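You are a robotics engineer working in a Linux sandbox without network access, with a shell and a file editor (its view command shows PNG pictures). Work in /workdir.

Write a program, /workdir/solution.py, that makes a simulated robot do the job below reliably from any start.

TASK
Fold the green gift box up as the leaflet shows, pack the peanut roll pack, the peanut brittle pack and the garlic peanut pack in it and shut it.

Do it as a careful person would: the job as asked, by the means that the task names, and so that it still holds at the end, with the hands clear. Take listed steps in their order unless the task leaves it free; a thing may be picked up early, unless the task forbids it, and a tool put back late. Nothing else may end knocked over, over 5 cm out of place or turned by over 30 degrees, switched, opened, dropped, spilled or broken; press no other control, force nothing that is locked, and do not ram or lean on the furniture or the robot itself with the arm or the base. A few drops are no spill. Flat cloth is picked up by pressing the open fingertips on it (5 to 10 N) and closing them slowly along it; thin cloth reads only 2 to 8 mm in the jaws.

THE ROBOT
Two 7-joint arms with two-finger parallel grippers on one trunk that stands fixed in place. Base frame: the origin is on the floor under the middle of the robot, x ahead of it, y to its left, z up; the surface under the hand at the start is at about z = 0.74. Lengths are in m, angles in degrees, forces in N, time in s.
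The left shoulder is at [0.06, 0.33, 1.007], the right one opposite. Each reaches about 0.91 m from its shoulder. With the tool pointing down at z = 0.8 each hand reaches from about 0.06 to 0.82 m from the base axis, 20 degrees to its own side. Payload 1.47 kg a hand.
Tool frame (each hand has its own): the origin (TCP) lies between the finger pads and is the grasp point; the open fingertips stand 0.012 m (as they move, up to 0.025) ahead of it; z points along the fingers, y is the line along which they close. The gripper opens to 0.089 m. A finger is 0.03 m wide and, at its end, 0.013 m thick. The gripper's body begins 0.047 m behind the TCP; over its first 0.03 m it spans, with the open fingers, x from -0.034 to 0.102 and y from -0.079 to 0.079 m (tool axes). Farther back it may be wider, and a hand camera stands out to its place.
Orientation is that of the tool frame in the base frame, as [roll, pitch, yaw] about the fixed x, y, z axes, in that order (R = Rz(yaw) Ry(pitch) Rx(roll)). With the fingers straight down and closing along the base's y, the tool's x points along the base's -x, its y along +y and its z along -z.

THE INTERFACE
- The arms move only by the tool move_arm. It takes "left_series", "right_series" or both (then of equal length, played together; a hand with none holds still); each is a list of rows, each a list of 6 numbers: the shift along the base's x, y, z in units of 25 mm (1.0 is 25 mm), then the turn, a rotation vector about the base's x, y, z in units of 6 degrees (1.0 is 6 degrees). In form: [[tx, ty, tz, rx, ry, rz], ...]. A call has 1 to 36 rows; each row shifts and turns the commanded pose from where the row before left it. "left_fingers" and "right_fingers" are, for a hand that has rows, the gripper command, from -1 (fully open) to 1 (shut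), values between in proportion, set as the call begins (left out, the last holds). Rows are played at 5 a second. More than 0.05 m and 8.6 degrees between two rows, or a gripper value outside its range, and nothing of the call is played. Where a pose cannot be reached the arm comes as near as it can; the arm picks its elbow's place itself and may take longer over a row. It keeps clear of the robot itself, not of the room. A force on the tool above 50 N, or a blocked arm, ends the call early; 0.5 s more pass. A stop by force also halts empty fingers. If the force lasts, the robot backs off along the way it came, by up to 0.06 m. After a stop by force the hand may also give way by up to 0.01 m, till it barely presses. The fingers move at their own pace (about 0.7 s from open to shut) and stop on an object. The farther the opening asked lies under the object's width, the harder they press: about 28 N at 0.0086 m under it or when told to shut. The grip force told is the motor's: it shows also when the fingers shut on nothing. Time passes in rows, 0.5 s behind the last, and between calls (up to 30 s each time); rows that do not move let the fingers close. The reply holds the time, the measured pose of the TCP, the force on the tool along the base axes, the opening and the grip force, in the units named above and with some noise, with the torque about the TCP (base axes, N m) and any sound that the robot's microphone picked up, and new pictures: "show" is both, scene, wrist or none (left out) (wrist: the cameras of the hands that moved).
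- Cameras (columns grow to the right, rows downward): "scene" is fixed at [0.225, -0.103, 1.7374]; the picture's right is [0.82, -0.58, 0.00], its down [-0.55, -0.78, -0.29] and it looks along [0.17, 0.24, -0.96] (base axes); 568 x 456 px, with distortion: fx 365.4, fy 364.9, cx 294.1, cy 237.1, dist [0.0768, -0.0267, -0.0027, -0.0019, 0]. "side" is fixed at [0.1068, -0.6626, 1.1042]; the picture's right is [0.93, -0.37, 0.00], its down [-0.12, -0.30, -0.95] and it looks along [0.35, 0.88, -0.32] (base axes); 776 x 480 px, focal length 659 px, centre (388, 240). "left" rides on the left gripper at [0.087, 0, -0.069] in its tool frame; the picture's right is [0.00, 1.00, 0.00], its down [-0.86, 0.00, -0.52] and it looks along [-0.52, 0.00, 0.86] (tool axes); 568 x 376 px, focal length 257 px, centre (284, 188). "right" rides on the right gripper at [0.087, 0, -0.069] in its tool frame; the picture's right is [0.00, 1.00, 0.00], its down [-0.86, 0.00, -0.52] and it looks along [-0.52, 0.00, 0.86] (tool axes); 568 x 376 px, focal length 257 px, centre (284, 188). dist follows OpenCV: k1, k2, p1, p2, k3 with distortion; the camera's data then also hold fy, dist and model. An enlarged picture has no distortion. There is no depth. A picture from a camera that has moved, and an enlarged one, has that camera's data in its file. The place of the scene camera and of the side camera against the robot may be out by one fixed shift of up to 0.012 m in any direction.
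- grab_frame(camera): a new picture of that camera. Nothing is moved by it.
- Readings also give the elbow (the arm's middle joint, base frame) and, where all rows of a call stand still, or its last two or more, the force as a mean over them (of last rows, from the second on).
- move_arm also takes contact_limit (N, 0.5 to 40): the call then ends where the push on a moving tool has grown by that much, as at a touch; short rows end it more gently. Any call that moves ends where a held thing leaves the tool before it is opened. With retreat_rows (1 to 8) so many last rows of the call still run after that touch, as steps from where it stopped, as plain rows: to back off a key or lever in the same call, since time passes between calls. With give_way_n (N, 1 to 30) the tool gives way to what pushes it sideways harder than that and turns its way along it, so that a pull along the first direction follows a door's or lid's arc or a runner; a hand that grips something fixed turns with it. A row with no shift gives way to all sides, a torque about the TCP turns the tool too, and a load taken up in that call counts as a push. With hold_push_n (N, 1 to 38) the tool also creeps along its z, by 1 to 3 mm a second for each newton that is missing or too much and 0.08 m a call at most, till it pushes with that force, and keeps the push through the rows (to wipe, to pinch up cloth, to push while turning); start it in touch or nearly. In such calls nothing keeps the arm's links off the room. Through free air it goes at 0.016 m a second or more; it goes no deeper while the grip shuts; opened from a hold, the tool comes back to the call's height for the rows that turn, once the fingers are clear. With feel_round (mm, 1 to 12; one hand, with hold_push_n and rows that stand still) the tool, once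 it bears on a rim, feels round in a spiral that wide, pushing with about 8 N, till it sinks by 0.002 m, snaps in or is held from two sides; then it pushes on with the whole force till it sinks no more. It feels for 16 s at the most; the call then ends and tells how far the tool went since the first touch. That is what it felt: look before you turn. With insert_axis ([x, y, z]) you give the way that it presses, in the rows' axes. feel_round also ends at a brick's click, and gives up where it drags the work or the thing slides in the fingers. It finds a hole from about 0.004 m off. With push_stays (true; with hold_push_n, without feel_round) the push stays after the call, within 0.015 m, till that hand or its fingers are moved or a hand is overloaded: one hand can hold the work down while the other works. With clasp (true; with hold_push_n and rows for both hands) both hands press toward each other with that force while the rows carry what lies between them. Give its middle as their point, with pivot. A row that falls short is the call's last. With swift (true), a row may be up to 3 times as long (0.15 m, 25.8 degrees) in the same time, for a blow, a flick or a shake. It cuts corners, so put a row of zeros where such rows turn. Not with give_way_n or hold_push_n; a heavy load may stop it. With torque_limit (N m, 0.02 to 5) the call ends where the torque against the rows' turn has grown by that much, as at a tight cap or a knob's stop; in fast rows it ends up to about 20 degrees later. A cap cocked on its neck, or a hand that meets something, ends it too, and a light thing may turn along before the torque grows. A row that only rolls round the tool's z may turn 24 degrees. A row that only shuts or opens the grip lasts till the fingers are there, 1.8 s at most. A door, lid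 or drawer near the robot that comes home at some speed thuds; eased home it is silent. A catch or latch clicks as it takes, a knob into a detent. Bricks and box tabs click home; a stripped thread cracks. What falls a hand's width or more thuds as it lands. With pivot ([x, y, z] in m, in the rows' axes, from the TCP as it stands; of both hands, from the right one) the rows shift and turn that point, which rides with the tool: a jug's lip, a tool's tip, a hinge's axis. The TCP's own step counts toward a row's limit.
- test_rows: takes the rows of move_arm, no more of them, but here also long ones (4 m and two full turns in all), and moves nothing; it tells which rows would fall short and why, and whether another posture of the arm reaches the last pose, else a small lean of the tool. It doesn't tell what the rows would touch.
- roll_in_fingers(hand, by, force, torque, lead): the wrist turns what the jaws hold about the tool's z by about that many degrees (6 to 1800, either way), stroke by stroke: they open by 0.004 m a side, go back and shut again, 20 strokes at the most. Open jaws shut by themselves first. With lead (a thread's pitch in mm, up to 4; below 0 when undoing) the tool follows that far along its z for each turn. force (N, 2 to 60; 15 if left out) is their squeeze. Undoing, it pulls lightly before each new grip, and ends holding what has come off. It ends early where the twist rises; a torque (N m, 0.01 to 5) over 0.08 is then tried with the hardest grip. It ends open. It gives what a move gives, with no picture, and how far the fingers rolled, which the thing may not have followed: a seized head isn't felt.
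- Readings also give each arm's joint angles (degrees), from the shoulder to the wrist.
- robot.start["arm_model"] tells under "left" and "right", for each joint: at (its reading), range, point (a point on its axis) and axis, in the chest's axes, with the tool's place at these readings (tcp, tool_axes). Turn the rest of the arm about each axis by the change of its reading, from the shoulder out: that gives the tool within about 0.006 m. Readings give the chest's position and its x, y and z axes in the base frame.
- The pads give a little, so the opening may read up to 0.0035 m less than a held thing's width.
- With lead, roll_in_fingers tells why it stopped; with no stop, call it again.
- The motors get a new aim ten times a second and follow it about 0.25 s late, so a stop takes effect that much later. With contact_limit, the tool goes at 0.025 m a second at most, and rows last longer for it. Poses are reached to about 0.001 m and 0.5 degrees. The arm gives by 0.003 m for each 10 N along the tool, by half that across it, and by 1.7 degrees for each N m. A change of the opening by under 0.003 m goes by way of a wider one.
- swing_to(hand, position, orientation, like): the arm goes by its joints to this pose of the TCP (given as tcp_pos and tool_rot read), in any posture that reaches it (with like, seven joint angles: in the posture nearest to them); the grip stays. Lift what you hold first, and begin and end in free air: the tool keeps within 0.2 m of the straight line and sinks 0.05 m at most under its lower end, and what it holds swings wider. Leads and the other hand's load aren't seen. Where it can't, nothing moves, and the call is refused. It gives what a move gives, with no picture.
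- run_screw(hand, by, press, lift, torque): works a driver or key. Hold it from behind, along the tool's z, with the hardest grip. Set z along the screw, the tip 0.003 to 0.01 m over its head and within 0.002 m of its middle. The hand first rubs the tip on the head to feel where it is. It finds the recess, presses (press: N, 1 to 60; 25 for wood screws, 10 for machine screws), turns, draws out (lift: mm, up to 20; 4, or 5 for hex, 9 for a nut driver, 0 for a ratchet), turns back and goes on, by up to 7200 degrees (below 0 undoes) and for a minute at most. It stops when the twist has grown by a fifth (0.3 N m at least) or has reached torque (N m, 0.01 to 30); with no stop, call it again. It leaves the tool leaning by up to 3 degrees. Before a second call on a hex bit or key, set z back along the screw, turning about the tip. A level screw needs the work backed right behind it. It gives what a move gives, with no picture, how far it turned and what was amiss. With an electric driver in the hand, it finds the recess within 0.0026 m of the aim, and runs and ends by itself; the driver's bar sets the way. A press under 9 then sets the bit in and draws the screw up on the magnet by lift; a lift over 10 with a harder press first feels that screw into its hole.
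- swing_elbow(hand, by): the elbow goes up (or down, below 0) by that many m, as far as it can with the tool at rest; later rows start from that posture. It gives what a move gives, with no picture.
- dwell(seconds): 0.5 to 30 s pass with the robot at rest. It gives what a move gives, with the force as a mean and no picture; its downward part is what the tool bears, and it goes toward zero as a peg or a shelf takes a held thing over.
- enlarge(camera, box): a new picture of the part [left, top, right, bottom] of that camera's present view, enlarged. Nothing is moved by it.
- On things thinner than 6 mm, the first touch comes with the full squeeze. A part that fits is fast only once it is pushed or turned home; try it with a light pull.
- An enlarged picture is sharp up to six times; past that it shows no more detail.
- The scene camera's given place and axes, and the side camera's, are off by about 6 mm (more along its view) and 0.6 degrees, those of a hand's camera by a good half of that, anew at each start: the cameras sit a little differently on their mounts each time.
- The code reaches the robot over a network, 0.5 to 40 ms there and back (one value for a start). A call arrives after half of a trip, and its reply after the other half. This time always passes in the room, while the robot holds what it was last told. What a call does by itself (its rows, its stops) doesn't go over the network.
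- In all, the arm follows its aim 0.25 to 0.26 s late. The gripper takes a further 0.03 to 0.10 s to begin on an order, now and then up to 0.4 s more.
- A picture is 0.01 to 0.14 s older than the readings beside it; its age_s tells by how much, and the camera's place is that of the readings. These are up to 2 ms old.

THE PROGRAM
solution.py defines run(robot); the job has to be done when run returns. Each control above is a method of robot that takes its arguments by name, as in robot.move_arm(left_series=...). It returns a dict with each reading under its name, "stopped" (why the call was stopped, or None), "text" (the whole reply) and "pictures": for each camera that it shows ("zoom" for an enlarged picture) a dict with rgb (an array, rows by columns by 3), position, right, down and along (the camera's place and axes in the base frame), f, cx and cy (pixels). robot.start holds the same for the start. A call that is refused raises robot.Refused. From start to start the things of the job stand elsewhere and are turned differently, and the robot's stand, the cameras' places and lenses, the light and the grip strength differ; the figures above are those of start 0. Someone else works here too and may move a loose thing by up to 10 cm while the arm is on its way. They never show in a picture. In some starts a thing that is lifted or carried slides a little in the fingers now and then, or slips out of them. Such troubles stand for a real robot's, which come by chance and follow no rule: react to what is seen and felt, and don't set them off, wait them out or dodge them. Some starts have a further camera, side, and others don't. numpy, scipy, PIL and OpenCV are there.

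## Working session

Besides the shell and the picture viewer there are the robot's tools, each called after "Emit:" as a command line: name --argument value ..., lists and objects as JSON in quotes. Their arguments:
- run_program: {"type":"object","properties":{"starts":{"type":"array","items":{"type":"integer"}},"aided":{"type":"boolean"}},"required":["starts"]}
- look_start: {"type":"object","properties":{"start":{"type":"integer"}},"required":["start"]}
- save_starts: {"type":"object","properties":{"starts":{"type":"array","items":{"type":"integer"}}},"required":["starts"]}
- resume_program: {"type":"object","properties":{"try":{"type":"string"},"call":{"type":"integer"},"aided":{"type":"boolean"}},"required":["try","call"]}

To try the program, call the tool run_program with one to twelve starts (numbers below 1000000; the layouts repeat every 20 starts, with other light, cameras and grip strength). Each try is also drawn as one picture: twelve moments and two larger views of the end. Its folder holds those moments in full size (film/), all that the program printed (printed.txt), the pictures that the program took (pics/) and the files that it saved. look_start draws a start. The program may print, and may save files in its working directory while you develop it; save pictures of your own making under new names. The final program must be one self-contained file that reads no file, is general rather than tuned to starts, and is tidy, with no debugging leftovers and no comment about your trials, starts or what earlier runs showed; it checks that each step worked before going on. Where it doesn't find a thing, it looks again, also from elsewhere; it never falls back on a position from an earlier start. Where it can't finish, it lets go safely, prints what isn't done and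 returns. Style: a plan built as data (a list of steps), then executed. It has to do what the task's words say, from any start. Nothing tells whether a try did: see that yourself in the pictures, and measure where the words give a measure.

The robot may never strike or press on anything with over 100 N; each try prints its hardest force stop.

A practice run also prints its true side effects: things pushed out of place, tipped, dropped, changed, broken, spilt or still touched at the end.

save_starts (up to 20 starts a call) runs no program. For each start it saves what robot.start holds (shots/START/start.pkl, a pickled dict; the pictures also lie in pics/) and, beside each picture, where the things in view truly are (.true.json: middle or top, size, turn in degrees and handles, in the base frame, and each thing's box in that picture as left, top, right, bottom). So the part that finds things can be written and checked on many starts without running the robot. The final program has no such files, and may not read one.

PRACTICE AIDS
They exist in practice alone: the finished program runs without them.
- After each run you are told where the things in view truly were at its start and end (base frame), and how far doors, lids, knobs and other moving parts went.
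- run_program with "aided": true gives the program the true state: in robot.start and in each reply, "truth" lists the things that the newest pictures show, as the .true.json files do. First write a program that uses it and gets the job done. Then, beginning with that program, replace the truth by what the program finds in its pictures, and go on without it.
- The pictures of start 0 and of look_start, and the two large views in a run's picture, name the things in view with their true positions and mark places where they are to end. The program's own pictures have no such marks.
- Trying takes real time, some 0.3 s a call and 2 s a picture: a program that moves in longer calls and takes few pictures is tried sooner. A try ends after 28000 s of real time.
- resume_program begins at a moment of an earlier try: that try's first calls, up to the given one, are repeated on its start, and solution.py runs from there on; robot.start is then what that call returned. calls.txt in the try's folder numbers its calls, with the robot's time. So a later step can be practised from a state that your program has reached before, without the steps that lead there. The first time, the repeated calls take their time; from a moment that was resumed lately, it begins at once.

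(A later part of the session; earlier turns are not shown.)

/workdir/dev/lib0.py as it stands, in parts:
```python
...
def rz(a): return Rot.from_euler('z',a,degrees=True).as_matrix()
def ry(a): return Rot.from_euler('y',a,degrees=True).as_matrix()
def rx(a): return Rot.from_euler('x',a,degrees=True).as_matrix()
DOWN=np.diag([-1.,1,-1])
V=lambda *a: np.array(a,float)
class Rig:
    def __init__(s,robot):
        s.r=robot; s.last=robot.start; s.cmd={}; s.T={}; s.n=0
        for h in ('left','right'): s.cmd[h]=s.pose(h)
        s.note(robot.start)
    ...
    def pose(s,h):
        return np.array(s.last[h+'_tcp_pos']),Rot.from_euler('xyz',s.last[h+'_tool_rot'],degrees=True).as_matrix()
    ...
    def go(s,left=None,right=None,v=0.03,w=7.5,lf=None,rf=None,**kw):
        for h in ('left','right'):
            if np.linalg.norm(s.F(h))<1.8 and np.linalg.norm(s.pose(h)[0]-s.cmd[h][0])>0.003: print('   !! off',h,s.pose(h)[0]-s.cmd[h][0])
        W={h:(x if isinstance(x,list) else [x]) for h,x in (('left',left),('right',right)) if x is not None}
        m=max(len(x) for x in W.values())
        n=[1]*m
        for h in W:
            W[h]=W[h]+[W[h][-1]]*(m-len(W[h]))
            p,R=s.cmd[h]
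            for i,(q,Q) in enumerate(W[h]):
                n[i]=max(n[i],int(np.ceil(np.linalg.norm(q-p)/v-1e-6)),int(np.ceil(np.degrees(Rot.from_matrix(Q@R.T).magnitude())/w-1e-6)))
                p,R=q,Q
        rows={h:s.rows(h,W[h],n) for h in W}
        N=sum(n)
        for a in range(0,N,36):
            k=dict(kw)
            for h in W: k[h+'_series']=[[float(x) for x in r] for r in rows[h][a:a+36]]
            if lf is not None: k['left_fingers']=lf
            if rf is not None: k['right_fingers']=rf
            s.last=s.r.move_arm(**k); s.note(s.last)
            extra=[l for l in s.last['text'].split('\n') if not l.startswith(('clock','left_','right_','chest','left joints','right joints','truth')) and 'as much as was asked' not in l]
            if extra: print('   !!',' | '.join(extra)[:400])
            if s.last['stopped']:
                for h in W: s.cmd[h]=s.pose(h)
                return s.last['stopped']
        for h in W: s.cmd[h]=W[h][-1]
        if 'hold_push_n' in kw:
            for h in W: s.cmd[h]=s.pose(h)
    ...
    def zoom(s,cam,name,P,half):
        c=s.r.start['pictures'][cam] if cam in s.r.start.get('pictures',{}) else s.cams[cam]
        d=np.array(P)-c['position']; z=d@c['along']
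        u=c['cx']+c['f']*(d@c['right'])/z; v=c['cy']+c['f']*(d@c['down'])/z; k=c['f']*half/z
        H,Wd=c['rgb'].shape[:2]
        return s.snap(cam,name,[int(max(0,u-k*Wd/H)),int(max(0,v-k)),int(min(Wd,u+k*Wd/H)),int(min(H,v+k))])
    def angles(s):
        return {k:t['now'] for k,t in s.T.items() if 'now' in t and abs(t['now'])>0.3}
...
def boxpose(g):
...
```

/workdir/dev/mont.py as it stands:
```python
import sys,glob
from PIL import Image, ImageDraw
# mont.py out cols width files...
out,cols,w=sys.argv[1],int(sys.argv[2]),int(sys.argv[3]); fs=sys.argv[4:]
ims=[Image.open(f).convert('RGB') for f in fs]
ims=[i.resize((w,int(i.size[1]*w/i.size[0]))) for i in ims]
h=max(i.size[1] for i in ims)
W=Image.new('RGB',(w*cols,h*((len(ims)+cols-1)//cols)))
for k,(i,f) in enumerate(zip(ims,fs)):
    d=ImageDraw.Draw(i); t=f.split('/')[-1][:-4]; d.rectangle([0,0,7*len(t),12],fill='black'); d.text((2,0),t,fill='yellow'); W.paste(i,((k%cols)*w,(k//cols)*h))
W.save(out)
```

Emit:
run_program --starts '[5]' --aided true

```text
start 5: the program ran to its end; ended at 114 s after 65 calls; force stops 0; side effects: gb is still touched; picture: runs/012_start5/film.png
truly, at the start (base frame, m): green gift box middle [0.468, 0.118, 0.741], turned -73.0 degrees; peanut roll pack middle [0.457, -0.369, 0.754], turned -22.0 degrees; green gift box inside top [0.472, 0.119, 0.742], turned -73.0 degrees; peanut brittle pack middle [0.491, -0.294, 0.754], turned -25.0 degrees; garlic peanut pack middle [0.524, -0.219, 0.754], turned -28.0 degrees; green gift box front wall middle [0.39, 0.095, 0.741], turned to 0.0 degrees (shut 90.0, open 0.0); green gift box left outer wall middle [0.433, 0.235, 0.741], turned to -0.0 degrees (shut 90.0, open 0.0); green gift box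 back wall middle [0.547, 0.141, 0.741], turned to -0.0 degrees (shut 90.0, open 0.0); green gift box left front ear middle [0.358, 0.205, 0.741], turned to -0.0 degrees (shut 90.0, open 0.0); green gift box left wall top middle [0.424, 0.265, 0.741], turned to 0.0 degrees (shut 90.0, open 0.0); green gift box left back ear middle [0.512, 0.251, 0.741], turned to 0.0 degrees (shut 90.0, open 0.0); green gift box right outer wall middle [0.503, 0.001, 0.741], turned to -0.0 degrees (shut 90.0, open 0.0); green gift box right front ear middle [0.423, -0.014, 0.741], turned to -0.0 degrees (shut 90.0, open 0.0); green gift box left inner wall middle [0.416, 0.294, 0.741], turned to 0.0 degrees (shut 90.0, open 0.0); snack tray middle [0.491, -0.294, 0.746], turned -24.0 degrees; green gift box right back ear middle [0.577, 0.031, 0.741], turned to 0.0 degrees (shut 90.0, open 0.0)
truly, at the end (base frame, m): green gift box middle [0.378, 0.119, 0.741], turned -90.0 degrees; peanut roll pack middle [0.457, -0.369, 0.754], turned -22.0 degrees; green gift box inside top [0.382, 0.119, 0.742], turned -90.0 degrees; peanut brittle pack middle [0.491, -0.294, 0.754], turned -25.0 degrees; garlic peanut pack middle [0.524, -0.219, 0.754], turned -28.0 degrees; green gift box back wall middle [0.46, 0.119, 0.741], turned to 0.1 degrees (shut 90.0, open 0.0); green gift box front wall middle [0.316, 0.119, 0.768], turned to 73.7 degrees (shut 90.0, open 0.0); green gift box right front ear middle [0.317, 0.004, 0.767], turned to -0.0 degrees (shut 90.0, open 0.0); green gift box left back ear middle [0.458, 0.233, 0.741], turned to 0.1 degrees (shut 90.0, open 0.0); green gift box lid middle [0.541, 0.119, 0.741], turned to -0.0 degrees (shut 90.0, open 0.0); green gift box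 right back ear middle [0.459, 0.005, 0.741], turned to 0.1 degrees (shut 90.0, open 0.0); green gift box left outer wall middle [0.377, 0.241, 0.741], turned to 0.1 degrees (shut 90.0, open 0.0); green gift box right outer wall middle [0.378, -0.003, 0.741], turned to 0.1 degrees (shut 90.0, open 0.0); green gift box left front ear middle [0.316, 0.233, 0.767], turned to -0.0 degrees (shut 90.0, open 0.0); green gift box left wall top middle [0.377, 0.272, 0.741], turned to 0.0 degrees (shut 90.0, open 0.0); green gift box right wall top middle [0.378, -0.034, 0.741], turned to -0.0 degrees (shut 90.0, open 0.0)
truly, parts that move: green gift box front wall turns from 90 (shut) to 0 (open) degrees: 0 at the start, 0 to 135.3 on the way, 73.7 at the end; green gift box left outer wall turns from 90 (shut) to 0 (open) degrees: -0 at the start, -0 to 0.2 on the way, 0.1 at the end; green gift box back wall turns from 90 (shut) to 0 (open) degrees: -0 at the start, -0 to 4 on the way, 0.1 at the end; green gift box left front ear turns from 90 (shut) to 0 (open) degrees: -0 at the start, -0 to -0 on the way, -0 at the end; green gift box left wall top turns from 90 (shut) to 0 (open) degrees: 0 at the start, 0 to 0 on the way, 0 at the end; green gift box left back ear turns from 90 (shut) to 0 (open) degrees: 0 at the start, 0 to 0.1 on the way, 0.1 at the end; green gift box right outer wall turns from 90 (shut) to 0 (open) degrees: -0 at the start, -0 to 0.1 on the way, 0.1 at the end; green gift box right front ear turns from 90 (shut) to 0 (open) degrees: -0 at the start, -0 to -0 on the way, -0 at the end
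[0.4679 0.1181 0.74  ] -73.45508201344923
  > moved {} [0.3752 0.1198 0.74  ] -90.0
touch left cmd [0.4184 0.1209 0.7673] pos [0.4184 0.1209 0.7673] F [0.5 0.9 1.1] w 0.0603 stopped in row 6 (left hand): touch 
hold left cmd [0.4154 0.1209 0.7553] pos [0.4182 0.1203 0.7664] F [-3.1  4.  24.1] w 0.0619 
  > p015 {'back wall': 3.2, 'front wall': 11.1} [0.3768 0.1194 0.74  ] -89.88858483995162
   F [ 1.2 -6.  -0.4]
  > r015 {'front wall': 5.5} [0.3769 0.1194 0.74  ] -89.88899003165227
  > p030 {'front wall': 33.7} [0.3775 0.1195 0.74  ] -89.77396096302984
   F [ 1.7919 -4.2035 -0.2   ]
  > r030 {'front wall': 15.0} [0.3776 0.1193 0.74  ] -89.81861589031861
  > p045 {'back wall': 3.8, 'front wall': 40.8} [0.3776 0.1193 0.74  ] -89.81267268907655
   F [ 0.294  -1.9009 -0.6   ]
  > r045 {'front wall': 18.9} [0.3776 0.1193 0.74  ] -89.81861589031861
  > p060 {'back wall': 2.1, 'front wall': 56.5} [0.3776 0.1193 0.74  ] -89.81267268907655
   F [-0.6063 -1.9981  0.    ]
  > r060 {'front wall': 27.8} [0.3776 0.1193 0.74  ] -89.81861589031861
  > p075 {'front wall': 75.0} [0.3777 0.1191 0.74  ] -89.73697637922099
   F [-0.307 -2.199 -0.3  ]
  > r075 {'front wall': 38.5} [0.3777 0.1191 0.74  ] -89.73697637922099
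  > p090 {'front wall': 89.4} [0.3777 0.1191 0.74  ] -89.73697637922099
   F [-1.7101 -2.1922 -0.1   ]
  > r090 {'front wall': 46.5} [0.3777 0.1191 0.74  ] -89.73697637922099
  > p105 {'front wall': 105.1} [0.3777 0.1189 0.74  ] -89.81382545508494
   F [-0.411  -2.3981  0.3   ]
  > r105 {'front wall': 55.7} [0.3777 0.1189 0.74  ] -89.81382545508494
  > p120 {'front wall': 118.8} [0.3777 0.1189 0.74  ] -89.81382545508494
   F [-0.1049 -1.4997  1.2   ]
  > r120 {'front wall': 64.1} [0.3777 0.1189 0.74  ] -89.81382545508494
  > p135 {'front wall': 135.3} [0.3777 0.1189 0.74  ] -89.81382545508494
   F [-0.4058 -1.7987  2.    ]
  > r135 {'front wall': 73.8} [0.3778 0.1189 0.74  ] -89.86570234892095
  > w5 {'front wall': 73.7} [0.3778 0.1189 0.74  ] -89.86570234892095
  > w30 {'front wall': 73.7} [0.3778 0.1189 0.74  ] -89.86570234892095
```

```bash
cd /workdir; head -n 8 runs/011_start5/printed.txt | cut -c1-150
python3 dev/mont.py v/m.png 3 600 runs/011_start5/b1.png runs/012_start5/p015.png runs/012_start5/p135.png
```

```text
[0.4679 0.1181 0.74  ] -73.45508201344923
touch left cmd [0.5083 0.1304 0.7675] pos [0.5083 0.1304 0.7675] F [-0.1 -0.2  0.6] w 0.0601 stopped in row 5 (left hand): touch 
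hold left cmd [0.5053 0.1304 0.7555] pos [0.5086 0.1298 0.7666] F [-5.4  2.8 22.1] w 0.0611 
down right cmd [0.3521 0.0472 0.7639] pos [0.3533 0.047  0.7648] F [-0.7 -0.5  0.8] w 0.0001 
lift right cmd [0.3689 0.0522 0.7852] pos [0.3705 0.0519 0.7862] F [ 1.4 -0.8  0.6] w 0.0001 
 left cmd [0.5053 0.1304 0.7555] pos [0.5122 0.1309 0.7662] F [ 2.2  2.2 17.2] w 0.0612 
  > b1 {'front wall': 1.5, 'left back ear': 0.6, 'left outer wall': 0.6} [0.4746 0.119  0.74  ] -72.73284156432543
  > p60 {'front wall': 1.5, 'left back ear': 0.6, 'left outer wall': 0.6} [0.4745 0.119  0.74  ] -72.73953055267529
```

View /workdir/v/m.png

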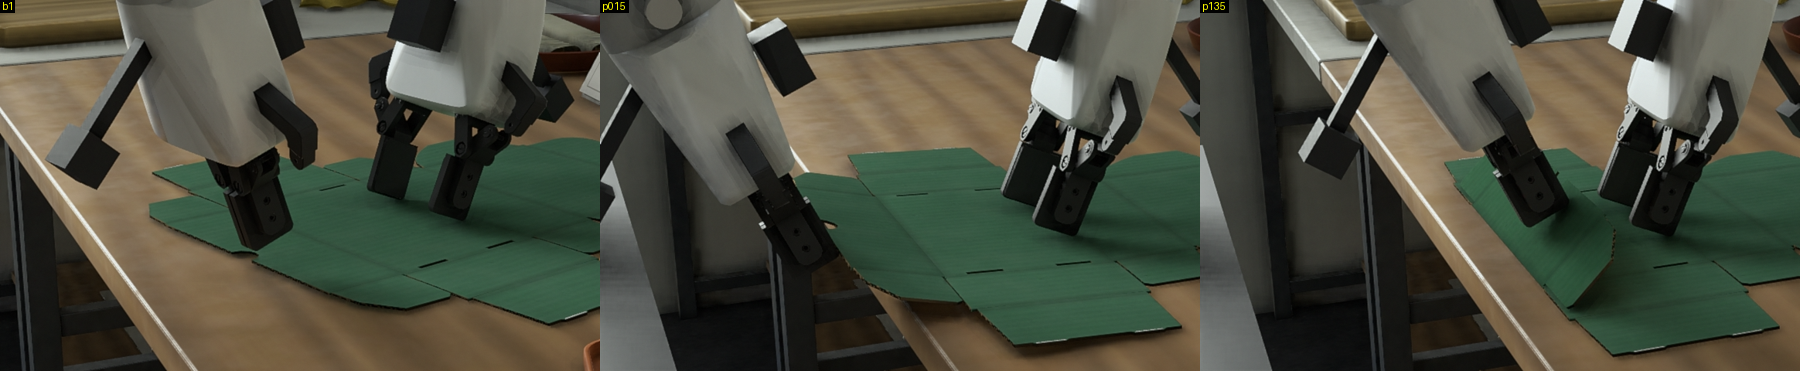

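```bash
cd /workdir; python3 - <<'E'
s=open('dev/lib0.py').read()
s=s.replace("c=s.r.start['pictures'][cam] if cam in s.r.start.get('pictures',{}) else s.cams[cam]","""if cam not in s.cams: s.cams[cam]=s.r.grab_frame(camera=cam)['pictures'][cam]
        c=s.cams[cam]""")
s=s.replace("s.T={}; s.n=0","s.T={}; s.n=0; s.cams={k:v for k,v in robot.start.get('pictures',{}).items() if k in ('side','scene')}")
open('dev/lib0.py','w').write(s)
E
cat > dev/e10.py <<'E'
def run(robot):
    g=Rig(robot)
    c,yaw=V(0.3778,0.1189,0.74),-89.87; B=rz(yaw)
    def look(name,half=0.12,P=V(0,-0.06,0.04)):
        g.T={}; g.zoom('side',name,c+B@P,half); print('  >',name,{k:v for k,v in g.angles().items() if abs(v)>1.5},*boxpose(g))
    def at(R,P,x=0.015): return (c+B@P-R@V(x,0,0.0244),R)
    X=0.035
    RR=lambda a: B@rx(a)@rz(90)@DOWN
    f=lambda a,y,z,x=-0.015: at(RR(a),V(X,y,z),x)
    def push(a,r=0.047,t=25,x=-0.015): return f(t,-0.0535-r*np.cos(np.radians(a)),r*np.sin(np.radians(a)),x)
    g.go(right=[push(a) for a in (70,90,110,130,145)],v=0.02)
    g.go(left=(V(0.5,0.25,0.9),g.cmd['left'][1]))
    for A in (160,170,176):
        g.go(right=[f(0,-0.0535-0.045*np.cos(np.radians(A)),0.045*np.sin(np.radians(A))+0.0015,0.015)],v=0.01); r=g.r.dwell(seconds=1); look('p%03d'%A); print('   F',B.T@r['right_ft_force'])
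        g.go(right=[f(0,-0.03,0.04,0.015)]+[f(0,-0.075,0.045)],v=0.01); look('r%03d'%A); c,yaw=boxpose(g); B=rz(yaw)
        if A<176: g.go(right=[f(0,-0.06,0.065),f(0,-0.035,0.065,0.015),f(0,-0.02,0.04,0.015)],v=0.01); look('q%03d'%A)
    RL=B@rx(-30)@rz(270)@DOWN
    g.go(right=f(0,-0.07,0.1))
    g.go(left=[at(RL,V(0.0,0.04,0.1),0.015),at(RL,V(0.0,0.04,-0.002),0.015)])
    g.go(right=[f(20,-0.02,0.1,0.015),f(20,-0.025,0.045,0.015)])
    for A in (70,45,20,0,-15,-30):
        g.go(right=[push(a,0.05,20,0.015) for a in (A+20,A+10,A)],v=0.01); r=g.r.dwell(seconds=1); look('u%03d'%A); print('   F',B.T@r['right_ft_force'])
        g.go(right=[push(a,0.05,20,0.015) for a in np.linspace(A,min(A+70,105),5)],v=0.02); look('v%03d'%A)
E
cat dev/lib0.py dev/e10.py > solution.py; tail -2 runs/012_start5/calls.txt
```

```text
64 113.6 s dwell
65 113.7 s enlarge
```

Emit:
resume_program --try "012_start5" --call 65 --aided true

```text
start 5: the program ran to its end; ended at 181 s after 55 calls; force stops 0; side effects: gb is still touched; picture: runs/013_start5/film.png
truly, at the start (base frame, m): green gift box middle [0.468, 0.118, 0.741], turned -73.0 degrees; peanut roll pack middle [0.457, -0.369, 0.754], turned -22.0 degrees; green gift box inside top [0.472, 0.119, 0.742], turned -73.0 degrees; peanut brittle pack middle [0.491, -0.294, 0.754], turned -25.0 degrees; garlic peanut pack middle [0.524, -0.219, 0.754], turned -28.0 degrees; green gift box front wall middle [0.39, 0.095, 0.741], turned to 0.0 degrees (shut 90.0, open 0.0); green gift box left outer wall middle [0.433, 0.235, 0.741], turned to -0.0 degrees (shut 90.0, open 0.0); green gift box back wall middle [0.547, 0.141, 0.741], turned to -0.0 degrees (shut 90.0, open 0.0); green gift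 box left front ear middle [0.358, 0.205, 0.741], turned to -0.0 degrees (shut 90.0, open 0.0); green gift box left wall top middle [0.424, 0.265, 0.741], turned to 0.0 degrees (shut 90.0, open 0.0); green gift box left back ear middle [0.512, 0.251, 0.741], turned to 0.0 degrees (shut 90.0, open 0.0); green gift box right outer wall middle [0.503, 0.001, 0.741], turned to -0.0 degrees (shut 90.0, open 0.0); green gift box right front ear middle [0.423, -0.014, 0.741], turned to -0.0 degrees (shut 90.0, open 0.0); green gift box left inner wall middle [0.416, 0.294, 0.741], turned to 0.0 degrees (shut 90.0, open 0.0); snack tray middle [0.491, -0.294, 0.746], turned -24.0 degrees; green gift box right back ear middle [0.577, 0.031, 0.741], turned to 0.0 degrees (shut 90.0, open 0.0)
truly, at the end (base frame, m): green gift box middle [0.452, 0.121, 0.741], turned -85.0 degrees; peanut roll pack middle [0.457, -0.369, 0.754], turned -22.0 degrees; green gift box inside top [0.456, 0.121, 0.742], turned -85.0 degrees; peanut brittle pack middle [0.491, -0.294, 0.754], turned -25.0 degrees; garlic peanut pack middle [0.524, -0.219, 0.754], turned -28.0 degrees; green gift box back wall middle [0.534, 0.128, 0.741], turned to 0.0 degrees (shut 90.0, open 0.0); green gift box front wall middle [0.39, 0.116, 0.768], turned to 71.1 degrees (shut 90.0, open 0.0); green gift box right back ear middle [0.542, 0.014, 0.741], turned to 0.2 degrees (shut 90.0, open 0.0); green gift box left back ear middle [0.522, 0.242, 0.741], turned to 0.1 degrees (shut 90.0, open 0.0); green gift box right outer wall middle [0.462, 0.0, 0.741], turned to 0.0 degrees (shut 90.0, open 0.0); green gift box lid middle [0.614, 0.135, 0.741], turned to 0.0 degrees (shut 90.0, open 0.0); green gift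 box left outer wall middle [0.442, 0.243, 0.741], turned to 0.1 degrees (shut 90.0, open 0.0); green gift box right front ear middle [0.4, 0.002, 0.766], turned to -0.5 degrees (shut 90.0, open 0.0); green gift box left front ear middle [0.38, 0.23, 0.766], turned to -0.5 degrees (shut 90.0, open 0.0); green gift box right wall top middle [0.465, -0.031, 0.741], turned to -0.0 degrees (shut 90.0, open 0.0); green gift box left wall top middle [0.439, 0.273, 0.741], turned to 0.0 degrees (shut 90.0, open 0.0)
truly, parts that move: green gift box front wall turns from 90 (shut) to 0 (open) degrees: 0 at the start, -0.1 to 143.9 on the way, 71.1 at the end; green gift box left outer wall turns from 90 (shut) to 0 (open) degrees: -0 at the start, -0 to 0.1 on the way, 0.1 at the end; green gift box back wall turns from 90 (shut) to 0 (open) degrees: -0 at the start, -0.2 to 3.1 on the way, 0 at the end; green gift box left front ear turns from 90 (shut) to 0 (open) degrees: -0 at the start, -9.4 to -0 on the way, -0.5 at the end; green gift box left wall top turns from 90 (shut) to 0 (open) degrees: 0 at the start, 0 to 0.1 on the way, 0 at the end; green gift box left back ear turns from 90 (shut) to 0 (open) degrees: 0 at the start, 0 to 0.1 on the way, 0.1 at the end; green gift box right outer wall turns from 90 (shut) to 0 (open) degrees: -0 at the start, -0 to 0.1 on the way, 0 at the end; green gift box right front ear turns from 90 (shut) to 0 (open) degrees: -0 at the start, -9.4 to 0.1 on the way, -0.5 at the end
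he other arm; short by 0.008 m and 0.0 degrees)
  > p170 {'front wall': 83.0} [0.4504 0.123  0.74  ] -85.50396742518349
   F [ 4.715  -2.5727 22.5   ]
   !! off left [-0.0024 -0.0016 -0.0013]
  > r170 {'front wall': 72.6} [0.451  0.1204 0.74  ] -85.03239291719035
   !! off right [-0.0713 -0.0044  0.0327]
  > q170 {'front wall': 72.6} [0.451  0.1204 0.74  ] -85.03239291719035
   !! off left [-0.0021 -0.0016 -0.0015]
   !! off right [-0.0721 -0.0037  0.0332]
   !! right hand out of reach, approached as far as the arm can: row 3 (row 3: the arm would meet the other arm; short by 0.007 m and 0.0 degrees)
  > p176 {'front wall': 71.7} [0.4514 0.1214 0.74  ] -85.22991434862227
   F [ 1.5074 -1.1348  3.9   ]
   !! off left [-0.0022 -0.0016 -0.0015]
  > r176 {'front wall': 71.1} [0.4513 0.1214 0.74  ] -85.1749597189895
   !! off right [-0.0775 -0.0048  0.0493]
   !! off right [-0.0777 -0.0047  0.0486]
   !! off right [-0.0779 -0.0045  0.0485]
   !! off right [-0.0779 -0.0036  0.05  ]
  > u070 {'front wall': 71.1} [0.4519 0.1212 0.74  ] -85.01652773554568
   F [0.0168 0.1993 0.3   ]
   !! off right [-0.078  -0.0055  0.0488]
  > v070 {'front wall': 71.1} [0.4519 0.1212 0.74  ] -85.01652773554568
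   !! off right [-0.0784 -0.0043  0.0493]
  > u045 {'front wall': 71.1} [0.4519 0.1212 0.74  ] -85.01652773554568
   F [ 0.2245  0.2821 -0.8   ]
   !! off right [-0.0786 -0.0047  0.0498]
  > v045 {'front wall': 71.1} [0.4519 0.1212 0.74  ] -85.01652773554568
   !! off right [-0.0784 -0.0057  0.0494]
  > u020 {'front wall': 71.1} [0.452  0.1212 0.74  ] -85.01261675810129
   F [-0.7888  0.1669 -0.1   ]
   !! off right [-0.0782 -0.0043  0.0498]
  > v020 {'front wall': 71.1} [0.452  0.1212 0.74  ] -85.01261675810129
   !! off right [-0.0781 -0.0042  0.0497]
  > u000 {'front wall': 71.1} [0.452  0.1212 0.74  ] -85.01261675810129
   F [ 0.1656 -0.4154  0.6   ]
   !! off right [-0.0783 -0.0047  0.0484]
  > v000 {'front wall': 71.1} [0.452  0.1212 0.74  ] -85.01261675810129
   !! off right [-0.0777 -0.0054  0.049 ]
  > u-15 {'front wall': 71.1} [0.452  0.1212 0.74  ] -85.01261675810129
   F [ 0.2064 -1.1213 -0.3   ]
   !! off right [-0.0786 -0.0052  0.0488]
  > v-15 {'front wall': 71.1} [0.452  0.1212 0.74  ] -85.01261675810129
   !! off right [-0.0777 -0.0054  0.0489]
  > u-30 {'front wall': 71.1} [0.452  0.1212 0.74  ] -85.01261675810129
   F [-0.5151 -0.1572 -0.6   ]
   !! off right [-0.0777 -0.0051  0.0483]
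  > v-30 {'front wall': 71.1} [0.452  0.1212 0.74  ] -85.01261675810129
```

```bash
cd /workdir; head -n 6 runs/013_start5/printed.txt | cut -c1-260; python3 - <<'E'
s=open('dev/lib0.py').read()
s=s.replace("            if extra: print('   !!',' | '.join(extra)[:400])\n","            if extra: print('   !!',' | '.join(extra)[:300])\n            if 'out of reach' in s.last['text']: raise RuntimeError('short')\n")
s=s.replace("np.linalg.norm(s.pose(h)[0]-s.cmd[h][0])>0.003","np.linalg.norm(s.pose(h)[0]-s.cmd[h][0])>0.005")
open('dev/lib0.py','w').write(s)
E
cat > dev/e11.py <<'E'
def run(robot):
    g=Rig(robot)
    first=[True]
    def probe(tag,RL,RR,d):
        # tips start 0.36 apart along d (right -> left); the right one is tested towards the left
        C=V(0.43,0.12,0.80); d=V(*d)
        g.go(left=(g.cmd['left'][0]*V(0,0,0)+V(0.45,0.35,0.95),g.cmd['left'][1]),right=(V(0.42,-0.1,0.95),g.cmd['right'][1]))
        for h,R in (('left',RL),('right',RR)):
            y0=Y[h]; y1=R[0]
            p=g.cmd[h][0]; g.go(**{h:[(p,rz(a)@DOWN) for a in np.linspace(y0,y1,4)]+[(p,R[1]@rz(y1)@DOWN)]}); Y[h]=y1
        g.go(left=(C-g.cmd['left'][1]@V(0,0,0.0244),g.cmd['left'][1]))
        g.go(right=(C-d*0.24-g.cmd['right'][1]@V(0,0,0.0244),g.cmd['right'][1]))
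        r=robot.test_rows(right_series=[list(d*0.008/0.025)+[0,0,0]]*32)
        t=r['text']
        import re
        m=re.search(r'row (\d+)',t)
        print(tag,'gap',0.24-0.008*(int(m.group(1))-1) if m else None, t[:330] if first[0] else t[t.find('('):][:60]); first[0]=False
    Y={'left':0,'right':0}
    g.go(left=g.cmd['left'],right=g.cmd['right'],lf=1,rf=1)
    I=np.eye(3)
    for t in (0,15,30): probe('side by side y-axes t%d'%t,(0,rx(-t)),(0,rx(t)),(0,1,0))
    probe('side by side one tilt30',(0,rx(-30)),(0,I),(0,1,0))
    for t in (0,15,30): probe('cams out t%d'%t,(270,rx(-t)),(-270,rx(t)),(0,1,0))
    for t in (0,15,30): probe('far/near t%d'%t,(180,ry(t)),(0,ry(-t)),(1,0,0))
    for t in (20,35): probe('far tilt only t%d'%t,(180,ry(t)),(0,I),(1,0,0))
    for t in (20,35): probe('left side tilt, right near t%d'%t,(0,rx(-t)),(0,I),(0.7,0.7,0))
E
cat dev/lib0.py dev/e11.py > solution.py
```

```text
   !! stopped in row 3 (left hand): the held thing left the tool; the commanded pose is now the measured one
   !! right hand out of reach, approached as far as the arm can: row 5 (row 5: the arm would meet the other arm; short by 0.007 m and 4.0 degrees)
  > p160 {'front wall': 83.4} [0.4477 0.12   0.74  ] -85.56055851897526
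   F [ 0.1989 -0.5005 -0.1   ]
   !! off left [-0.0021 -0.0016 -0.0015]
   !! off right [-0.007   0.0001  0.0015]
```

Emit:
run_program --starts '[5]' --aided true

```text
start 5: the program ran to its end; ended at 184 s after 88 calls; force stops 0; side effects: none; picture: runs/014_start5/film.png
truly, at the start (base frame, m): green gift box middle [0.468, 0.118, 0.741], turned -73.0 degrees; peanut roll pack middle [0.457, -0.369, 0.754], turned -22.0 degrees; green gift box inside top [0.472, 0.119, 0.742], turned -73.0 degrees; peanut brittle pack middle [0.491, -0.294, 0.754], turned -25.0 degrees; garlic peanut pack middle [0.524, -0.219, 0.754], turned -28.0 degrees; green gift box front wall middle [0.39, 0.095, 0.741], turned to 0.0 degrees (shut 90.0, open 0.0); green gift box left outer wall middle [0.433, 0.235, 0.741], turned to -0.0 degrees (shut 90.0, open 0.0); green gift box back wall middle [0.547, 0.141, 0.741], turned to -0.0 degrees (shut 90.0, open 0.0); green gift box left front ear middle [0.358, 0.205, 0.741], turned to -0.0 degrees (shut 90.0, open 0.0); green gift box left wall top middle [0.424, 0.265, 0.741], turned to 0.0 degrees (shut 90.0, open 0.0); green gift box left back ear middle [0.512, 0.251, 0.741], turned to 0.0 degrees (shut 90.0, open 0.0); green gift box right outer wall middle [0.503, 0.001, 0.741], turned to -0.0 degrees (shut 90.0, open 0.0); green gift box right front ear middle [0.423, -0.014, 0.741], turned to -0.0 degrees (shut 90.0, open 0.0); green gift box left inner wall middle [0.416, 0.294, 0.741], turned to 0.0 degrees (shut 90.0, open 0.0); snack tray middle [0.491, -0.294, 0.746], turned -24.0 degrees; green gift box right back ear middle [0.577, 0.031, 0.741], turned to 0.0 degrees (shut 90.0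, open 0.0)
truly, at the end (base frame, m): green gift box middle [0.468, 0.118, 0.741], turned -73.0 degrees; peanut roll pack middle [0.457, -0.369, 0.754], turned -22.0 degrees; green gift box inside top [0.472, 0.119, 0.742], turned -73.0 degrees; peanut brittle pack middle [0.491, -0.294, 0.754], turned -25.0 degrees; garlic peanut pack middle [0.524, -0.219, 0.754], turned -28.0 degrees; green gift box front wall middle [0.39, 0.095, 0.741], turned to 0.0 degrees (shut 90.0, open 0.0); green gift box left outer wall middle [0.433, 0.235, 0.741], turned to -0.0 degrees (shut 90.0, open 0.0); green gift box left front ear middle [0.358, 0.205, 0.741], turned to -0.0 degrees (shut 90.0, open 0.0); green gift box back wall middle [0.547, 0.141, 0.741], turned to -0.0 degrees (shut 90.0, open 0.0); green gift box left wall top middle [0.424, 0.265, 0.741], turned to 0.0 degrees (shut 90.0, open 0.0); green gift box left back ear middle [0.512, 0.251, 0.741], turned to 0.0 degrees (shut 90.0, open 0.0); green gift box right front ear middle [0.423, -0.014, 0.741], turned to -0.0 degrees (shut 90.0, open 0.0); green gift box right outer wall middle [0.503, 0.001, 0.741], turned to -0.0 degrees (shut 90.0, open 0.0); green gift box left inner wall middle [0.416, 0.294, 0.741], turned to 0.0 degrees (shut 90.0, open 0.0); green gift box right back ear middle [0.577, 0.031, 0.741], turned to 0.0 degrees (shut 90.0, open 0.0); green gift box right wall top middle [0.511, -0.028, 0.741], turned to 0.0 degrees (shut 90.0, open 0.0)
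truly, parts that move: green gift box front wall turns from 90 (shut) to 0 (open) degrees: 0 at the start, 0 to 0 on the way, 0 at the end; green gift box left outer wall turns from 90 (shut) to 0 (open) degrees: -0 at the start, -0 to -0 on the way, -0 at the end; green gift box back wall turns from 90 (shut) to 0 (open) degrees: -0 at the start, -0 to -0 on the way, -0 at the end; green gift box left front ear turns from 90 (shut) to 0 (open) degrees: -0 at the start, -0 to -0 on the way, -0 at the end; green gift box left wall top turns from 90 (shut) to 0 (open) degrees: 0 at the start, 0 to 0 on the way, 0 at the end; green gift box left back ear turns from 90 (shut) to 0 (open) degrees: 0 at the start, 0 to 0 on the way, 0 at the end; green gift box right outer wall turns from 90 (shut) to 0 (open) degrees: -0 at the start, -0 to -0 on the way, -0 at the end; green gift box right front ear turns from 90 (shut) to 0 (open) degrees: -0 at the start, -0 to -0 on the way, -0 at the end
side by side y-axes t0 gap 0.11199999999999999 right hand would fall short: row 17, 18, 19, 20, 21, 22, 23, 24, 25, 26, 27, 28, 29, 30, 31, 32 (row 17: the arm would meet the other arm; short by 0.007 m and 0.0 degrees; no clear posture reaches the last pose from here)
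side by side y-axes t15 gap -0.008000000000000007 (row 32: the arm would meet the other arm; short by 0.008 m 
side by side y-axes t30 gap None h
side by side one tilt30 gap -0.008000000000000007 (row 32: the arm would meet the other arm; short by 0.008 m 
cams out t0 gap 0.11199999999999999 (row 17: the arm would meet the other arm; short by 0.008 m 
cams out t15 gap -0.008000000000000007 (row 32: the arm would meet the other arm; short by 0.008 m 
cams out t30 gap None h
far/near t0 gap 0.192 (row 7: the arm would meet the other arm; short by 0.006 m a
far/near t15 gap 0.04799999999999999 (row 25: the arm would meet the other arm; short by 0.006 m 
far/near t30 gap None h
far tilt only t20 gap 0.07999999999999999 (row 21: the arm would meet the other arm; short by 0.008 m 
far tilt only t35 gap 0.07199999999999998 (row 22: the arm would meet the other arm; short by 0.005 m 
left side tilt, right near t20 gap 0.04799999999999999 (row 25: the arm would meet the other arm; short by 0.005 m 
left side tilt, right near t35 gap None h
```

```bash
cd /workdir
python3 - <<'E'
s=open('dev/lib0.py').read()
s=s.replace("""                for h in W: s.cmd[h]=s.pose(h)
                return""","""                for h in W: s.cmd[h]=s.pose(h)
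                if 'left the tool' in s.last['stopped'] and m==1: return s.go(left,right,v,w,**kw)
                return""")
open('dev/lib0.py','w').write(s)
s=open('dev/e10.py').read()
s=s.replace("(70,90,110,130,145)","(70,90,110,130,147)").replace("g.go(left=(V(0.5,0.25,0.9),g.cmd['left'][1]))","g.go(left=(g.cmd['left'][0]+V(0.02,0,0.03),g.cmd['left'][1])); g.go(left=(V(0.55,0.35,0.95),g.cmd['left'][1]))")
s=s.replace("g.go(right=[f(0,-0.03,0.04,0.015)]+[f(0,-0.075,0.045)],v=0.01)","g.go(right=[f(0,-0.03,0.04,0.015),f(0,-0.045,0.065,0.015)],v=0.01)")
s=s.replace("        if A<176: g.go(right=[f(0,-0.06,0.065),f(0,-0.035,0.065,0.015),f(0,-0.02,0.04,0.015)],v=0.01); look('q%03d'%A)\n","        break\n").replace("(160,170,176)","(178,)").replace("0.0015,0.015)","0.0015,-0.005)")
s=s.replace("(70,45,20,0,-15,-30)","(60,30,0,-15,-30)").replace("[f(20,-0.02,0.1,0.015),f(20,-0.025,0.045,0.015)]","[f(20,-0.025,0.1,0.015),f(20,-0.025,0.052,0.015)]").replace("V(0.0,0.04,0.1)","V(0.0,0.08,0.1)").replace("V(0.0,0.04,-0.002)","V(0.0,0.08,-0.004)").replace("rx(-30)","rx(-25)")
open('dev/e10.py','w').write(s)
E
cat dev/lib0.py dev/e10.py > solution.py
```

```text
(no output)
```

Emit:
resume_program --try "012_start5" --call 65 --aided true

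```text
start 5: the program ran to its end; ended at 157 s after 38 calls; force stops 2, the hardest at 62 N; side effects: gb front is still touched; gb back is still touched; picture: runs/015_start5/film.png
truly, at the start (base frame, m): green gift box middle [0.468, 0.118, 0.741], turned -73.0 degrees; peanut roll pack middle [0.457, -0.369, 0.754], turned -22.0 degrees; green gift box inside top [0.472, 0.119, 0.742], turned -73.0 degrees; peanut brittle pack middle [0.491, -0.294, 0.754], turned -25.0 degrees; garlic peanut pack middle [0.524, -0.219, 0.754], turned -28.0 degrees; green gift box front wall middle [0.39, 0.095, 0.741], turned to 0.0 degrees (shut 90.0, open 0.0); green gift box left outer wall middle [0.433, 0.235, 0.741], turned to -0.0 degrees (shut 90.0, open 0.0); green gift box back wall middle [0.547, 0.141, 0.741], turned to -0.0 degrees (shut 90.0, open 0.0); green gift box left front ear middle [0.358, 0.205, 0.741], turned to -0.0 degrees (shut 90.0, open 0.0); green gift box left wall top middle [0.424, 0.265, 0.741], turned to 0.0 degrees (shut 90.0, open 0.0); green gift box left back ear middle [0.512, 0.251, 0.741], turned to 0.0 degrees (shut 90.0, open 0.0); green gift box right outer wall middle [0.503, 0.001, 0.741], turned to -0.0 degrees (shut 90.0, open 0.0); green gift box right front ear middle [0.423, -0.014, 0.741], turned to -0.0 degrees (shut 90.0, open 0.0); green gift box left inner wall middle [0.416, 0.294, 0.741], turned to 0.0 degrees (shut 90.0, open 0.0); snack tray middle [0.491, -0.294, 0.746], turned -24.0 degrees; green gift box right back ear middle [0.577, 0.031, 0.741], turned to 0.0 degrees (shut 90.0, open 0.0)
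truly, at the end (base frame, m): green gift box middle [0.427, 0.122, 0.741], turned -88.0 degrees; peanut roll pack middle [0.457, -0.369, 0.754], turned -22.0 degrees; green gift box inside top [0.431, 0.122, 0.742], turned -88.0 degrees; peanut brittle pack middle [0.491, -0.294, 0.754], turned -25.0 degrees; garlic peanut pack middle [0.524, -0.219, 0.754], turned -28.0 degrees; green gift box back wall middle [0.509, 0.125, 0.741], turned to -0.0 degrees (shut 90.0, open 0.0); green gift box front wall middle [0.346, 0.119, 0.741], turned to -0.0 degrees (shut 90.0, open 0.0); green gift box right front ear middle [0.351, 0.004, 0.741], turned to -0.0 degrees (shut 90.0, open 0.0); green gift box lid middle [0.59, 0.128, 0.741], turned to 0.3 degrees (shut 90.0, open 0.0); green gift box left back ear middle [0.503, 0.239, 0.741], turned to 0.2 degrees (shut 90.0, open 0.0); green gift box right back ear middle [0.512, 0.011, 0.741], turned to 0.3 degrees (shut 90.0, open 0.0); green gift box right outer wall middle [0.432, 0.0, 0.741], turned to 0.0 degrees (shut 90.0, open 0.0); green gift box left lid wing middle [0.587, 0.234, 0.741], turned to 0.0 degrees (shut 90.0, open 0.0); green gift box right lid wing middle [0.596, 0.022, 0.741], turned to 0.0 degrees (shut 90.0, open 0.0); green gift box left outer wall middle [0.422, 0.244, 0.741], turned to 0.0 degrees (shut 90.0, open 0.0); green gift box left front ear middle [0.342, 0.233, 0.741], turned to -0.0 degrees (shut 90.0, open 0.0)
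truly, parts that move: green gift box front wall turns from 90 (shut) to 0 (open) degrees: 0 at the start, 0 to 158.3 on the way, -0 at the end; green gift box left outer wall turns from 90 (shut) to 0 (open) degrees: -0 at the start, -0 to 0.1 on the way, 0 at the end; green gift box back wall turns from 90 (shut) to 0 (open) degrees: -0 at the start, -0 to 1.6 on the way, -0 at the end; green gift box left front ear turns from 90 (shut) to 0 (open) degrees: -0 at the start, -39.9 to -0 on the way, -0 at the end; green gift box left wall top turns from 90 (shut) to 0 (open) degrees: 0 at the start, 0 to 0.1 on the way, 0 at the end; green gift box left back ear turns from 90 (shut) to 0 (open) degrees: 0 at the start, 0 to 0.2 on the way, 0.2 at the end; green gift box right outer wall turns from 90 (shut) to 0 (open) degrees: -0 at the start, -0 to 0.1 on the way, 0 at the end; green gift box right front ear turns from 90 (shut) to 0 (open) degrees: -0 at the start, -39.8 to -0 on the way, -0 at the end
   !! stopped in row 2 (left hand): the held thing left the tool; the commanded pose is now the measured one
  > p178 {'front wall': 158.3, 'right front ear': -39.8, 'left front ear': -39.9} [0.3998 0.1234 0.74  ] -90.35565990962634
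   F [-1.3964  1.6032 17.8   ]
  > r178 {'front wall': 90.9, 'right front ear': -20.1, 'left front ear': -20.1} [0.4247 0.122  0.74  ] -87.53905495061166
  > u060 {'back wall': 1.6, 'front wall': 54.6, 'right front ear': -12.8} [0.4258 0.1214 0.74  ] -87.5080890194825
   F [0.1042 0.0956 0.1   ]
  > v060 {'front wall': 72.1, 'right front ear': -14.7} [0.4258 0.1214 0.74  ] -87.53574680960115
  > u030 {'front wall': 28.0, 'right front ear': -1.9, 'left front ear': -1.9} [0.4258 0.1214 0.74  ] -87.5080890194825
   F [-0.0301 -0.6994  0.8   ]
  > v030 {'front wall': 55.5, 'right front ear': -6.9} [0.4259 0.1214 0.74  ] -87.61719409400398
  > u000 {} [0.4259 0.1214 0.74  ] -87.63853276312237
   F [1.403  0.0398 3.8   ]
  > v000 {'front wall': 26.4, 'right front ear': -2.5} [0.4259 0.1214 0.74  ] -87.61719409400398
  > u-15 {} [0.4261 0.1214 0.74  ] -87.63798088854772
   F [12.7842 -9.9581 32.    ]
  > v-15 {'front wall': 24.1, 'right front ear': -2.0} [0.4261 0.1216 0.74  ] -87.66324173205388
   !! stops so far: 1, the hardest at 62 N | stopped in row 8 (right hand): the force on the tool passed its limit at 62 N (the readings are from after the stop); the commanded pose is now the measured one
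  > u-30 {} [0.4267 0.1215 0.74  ] -87.64511551936434
   F [ 1.0088 -2.1453  4.6   ]
   !! stops so far: 2, the hardest at 62 N | stopped in row 3 (right hand): the force on the tool passed its limit at 57 N (the readings are from after the stop); the commanded pose is now the measured one
  > v-30 {} [0.4272 0.1219 0.74  ] -87.74503348096145
```

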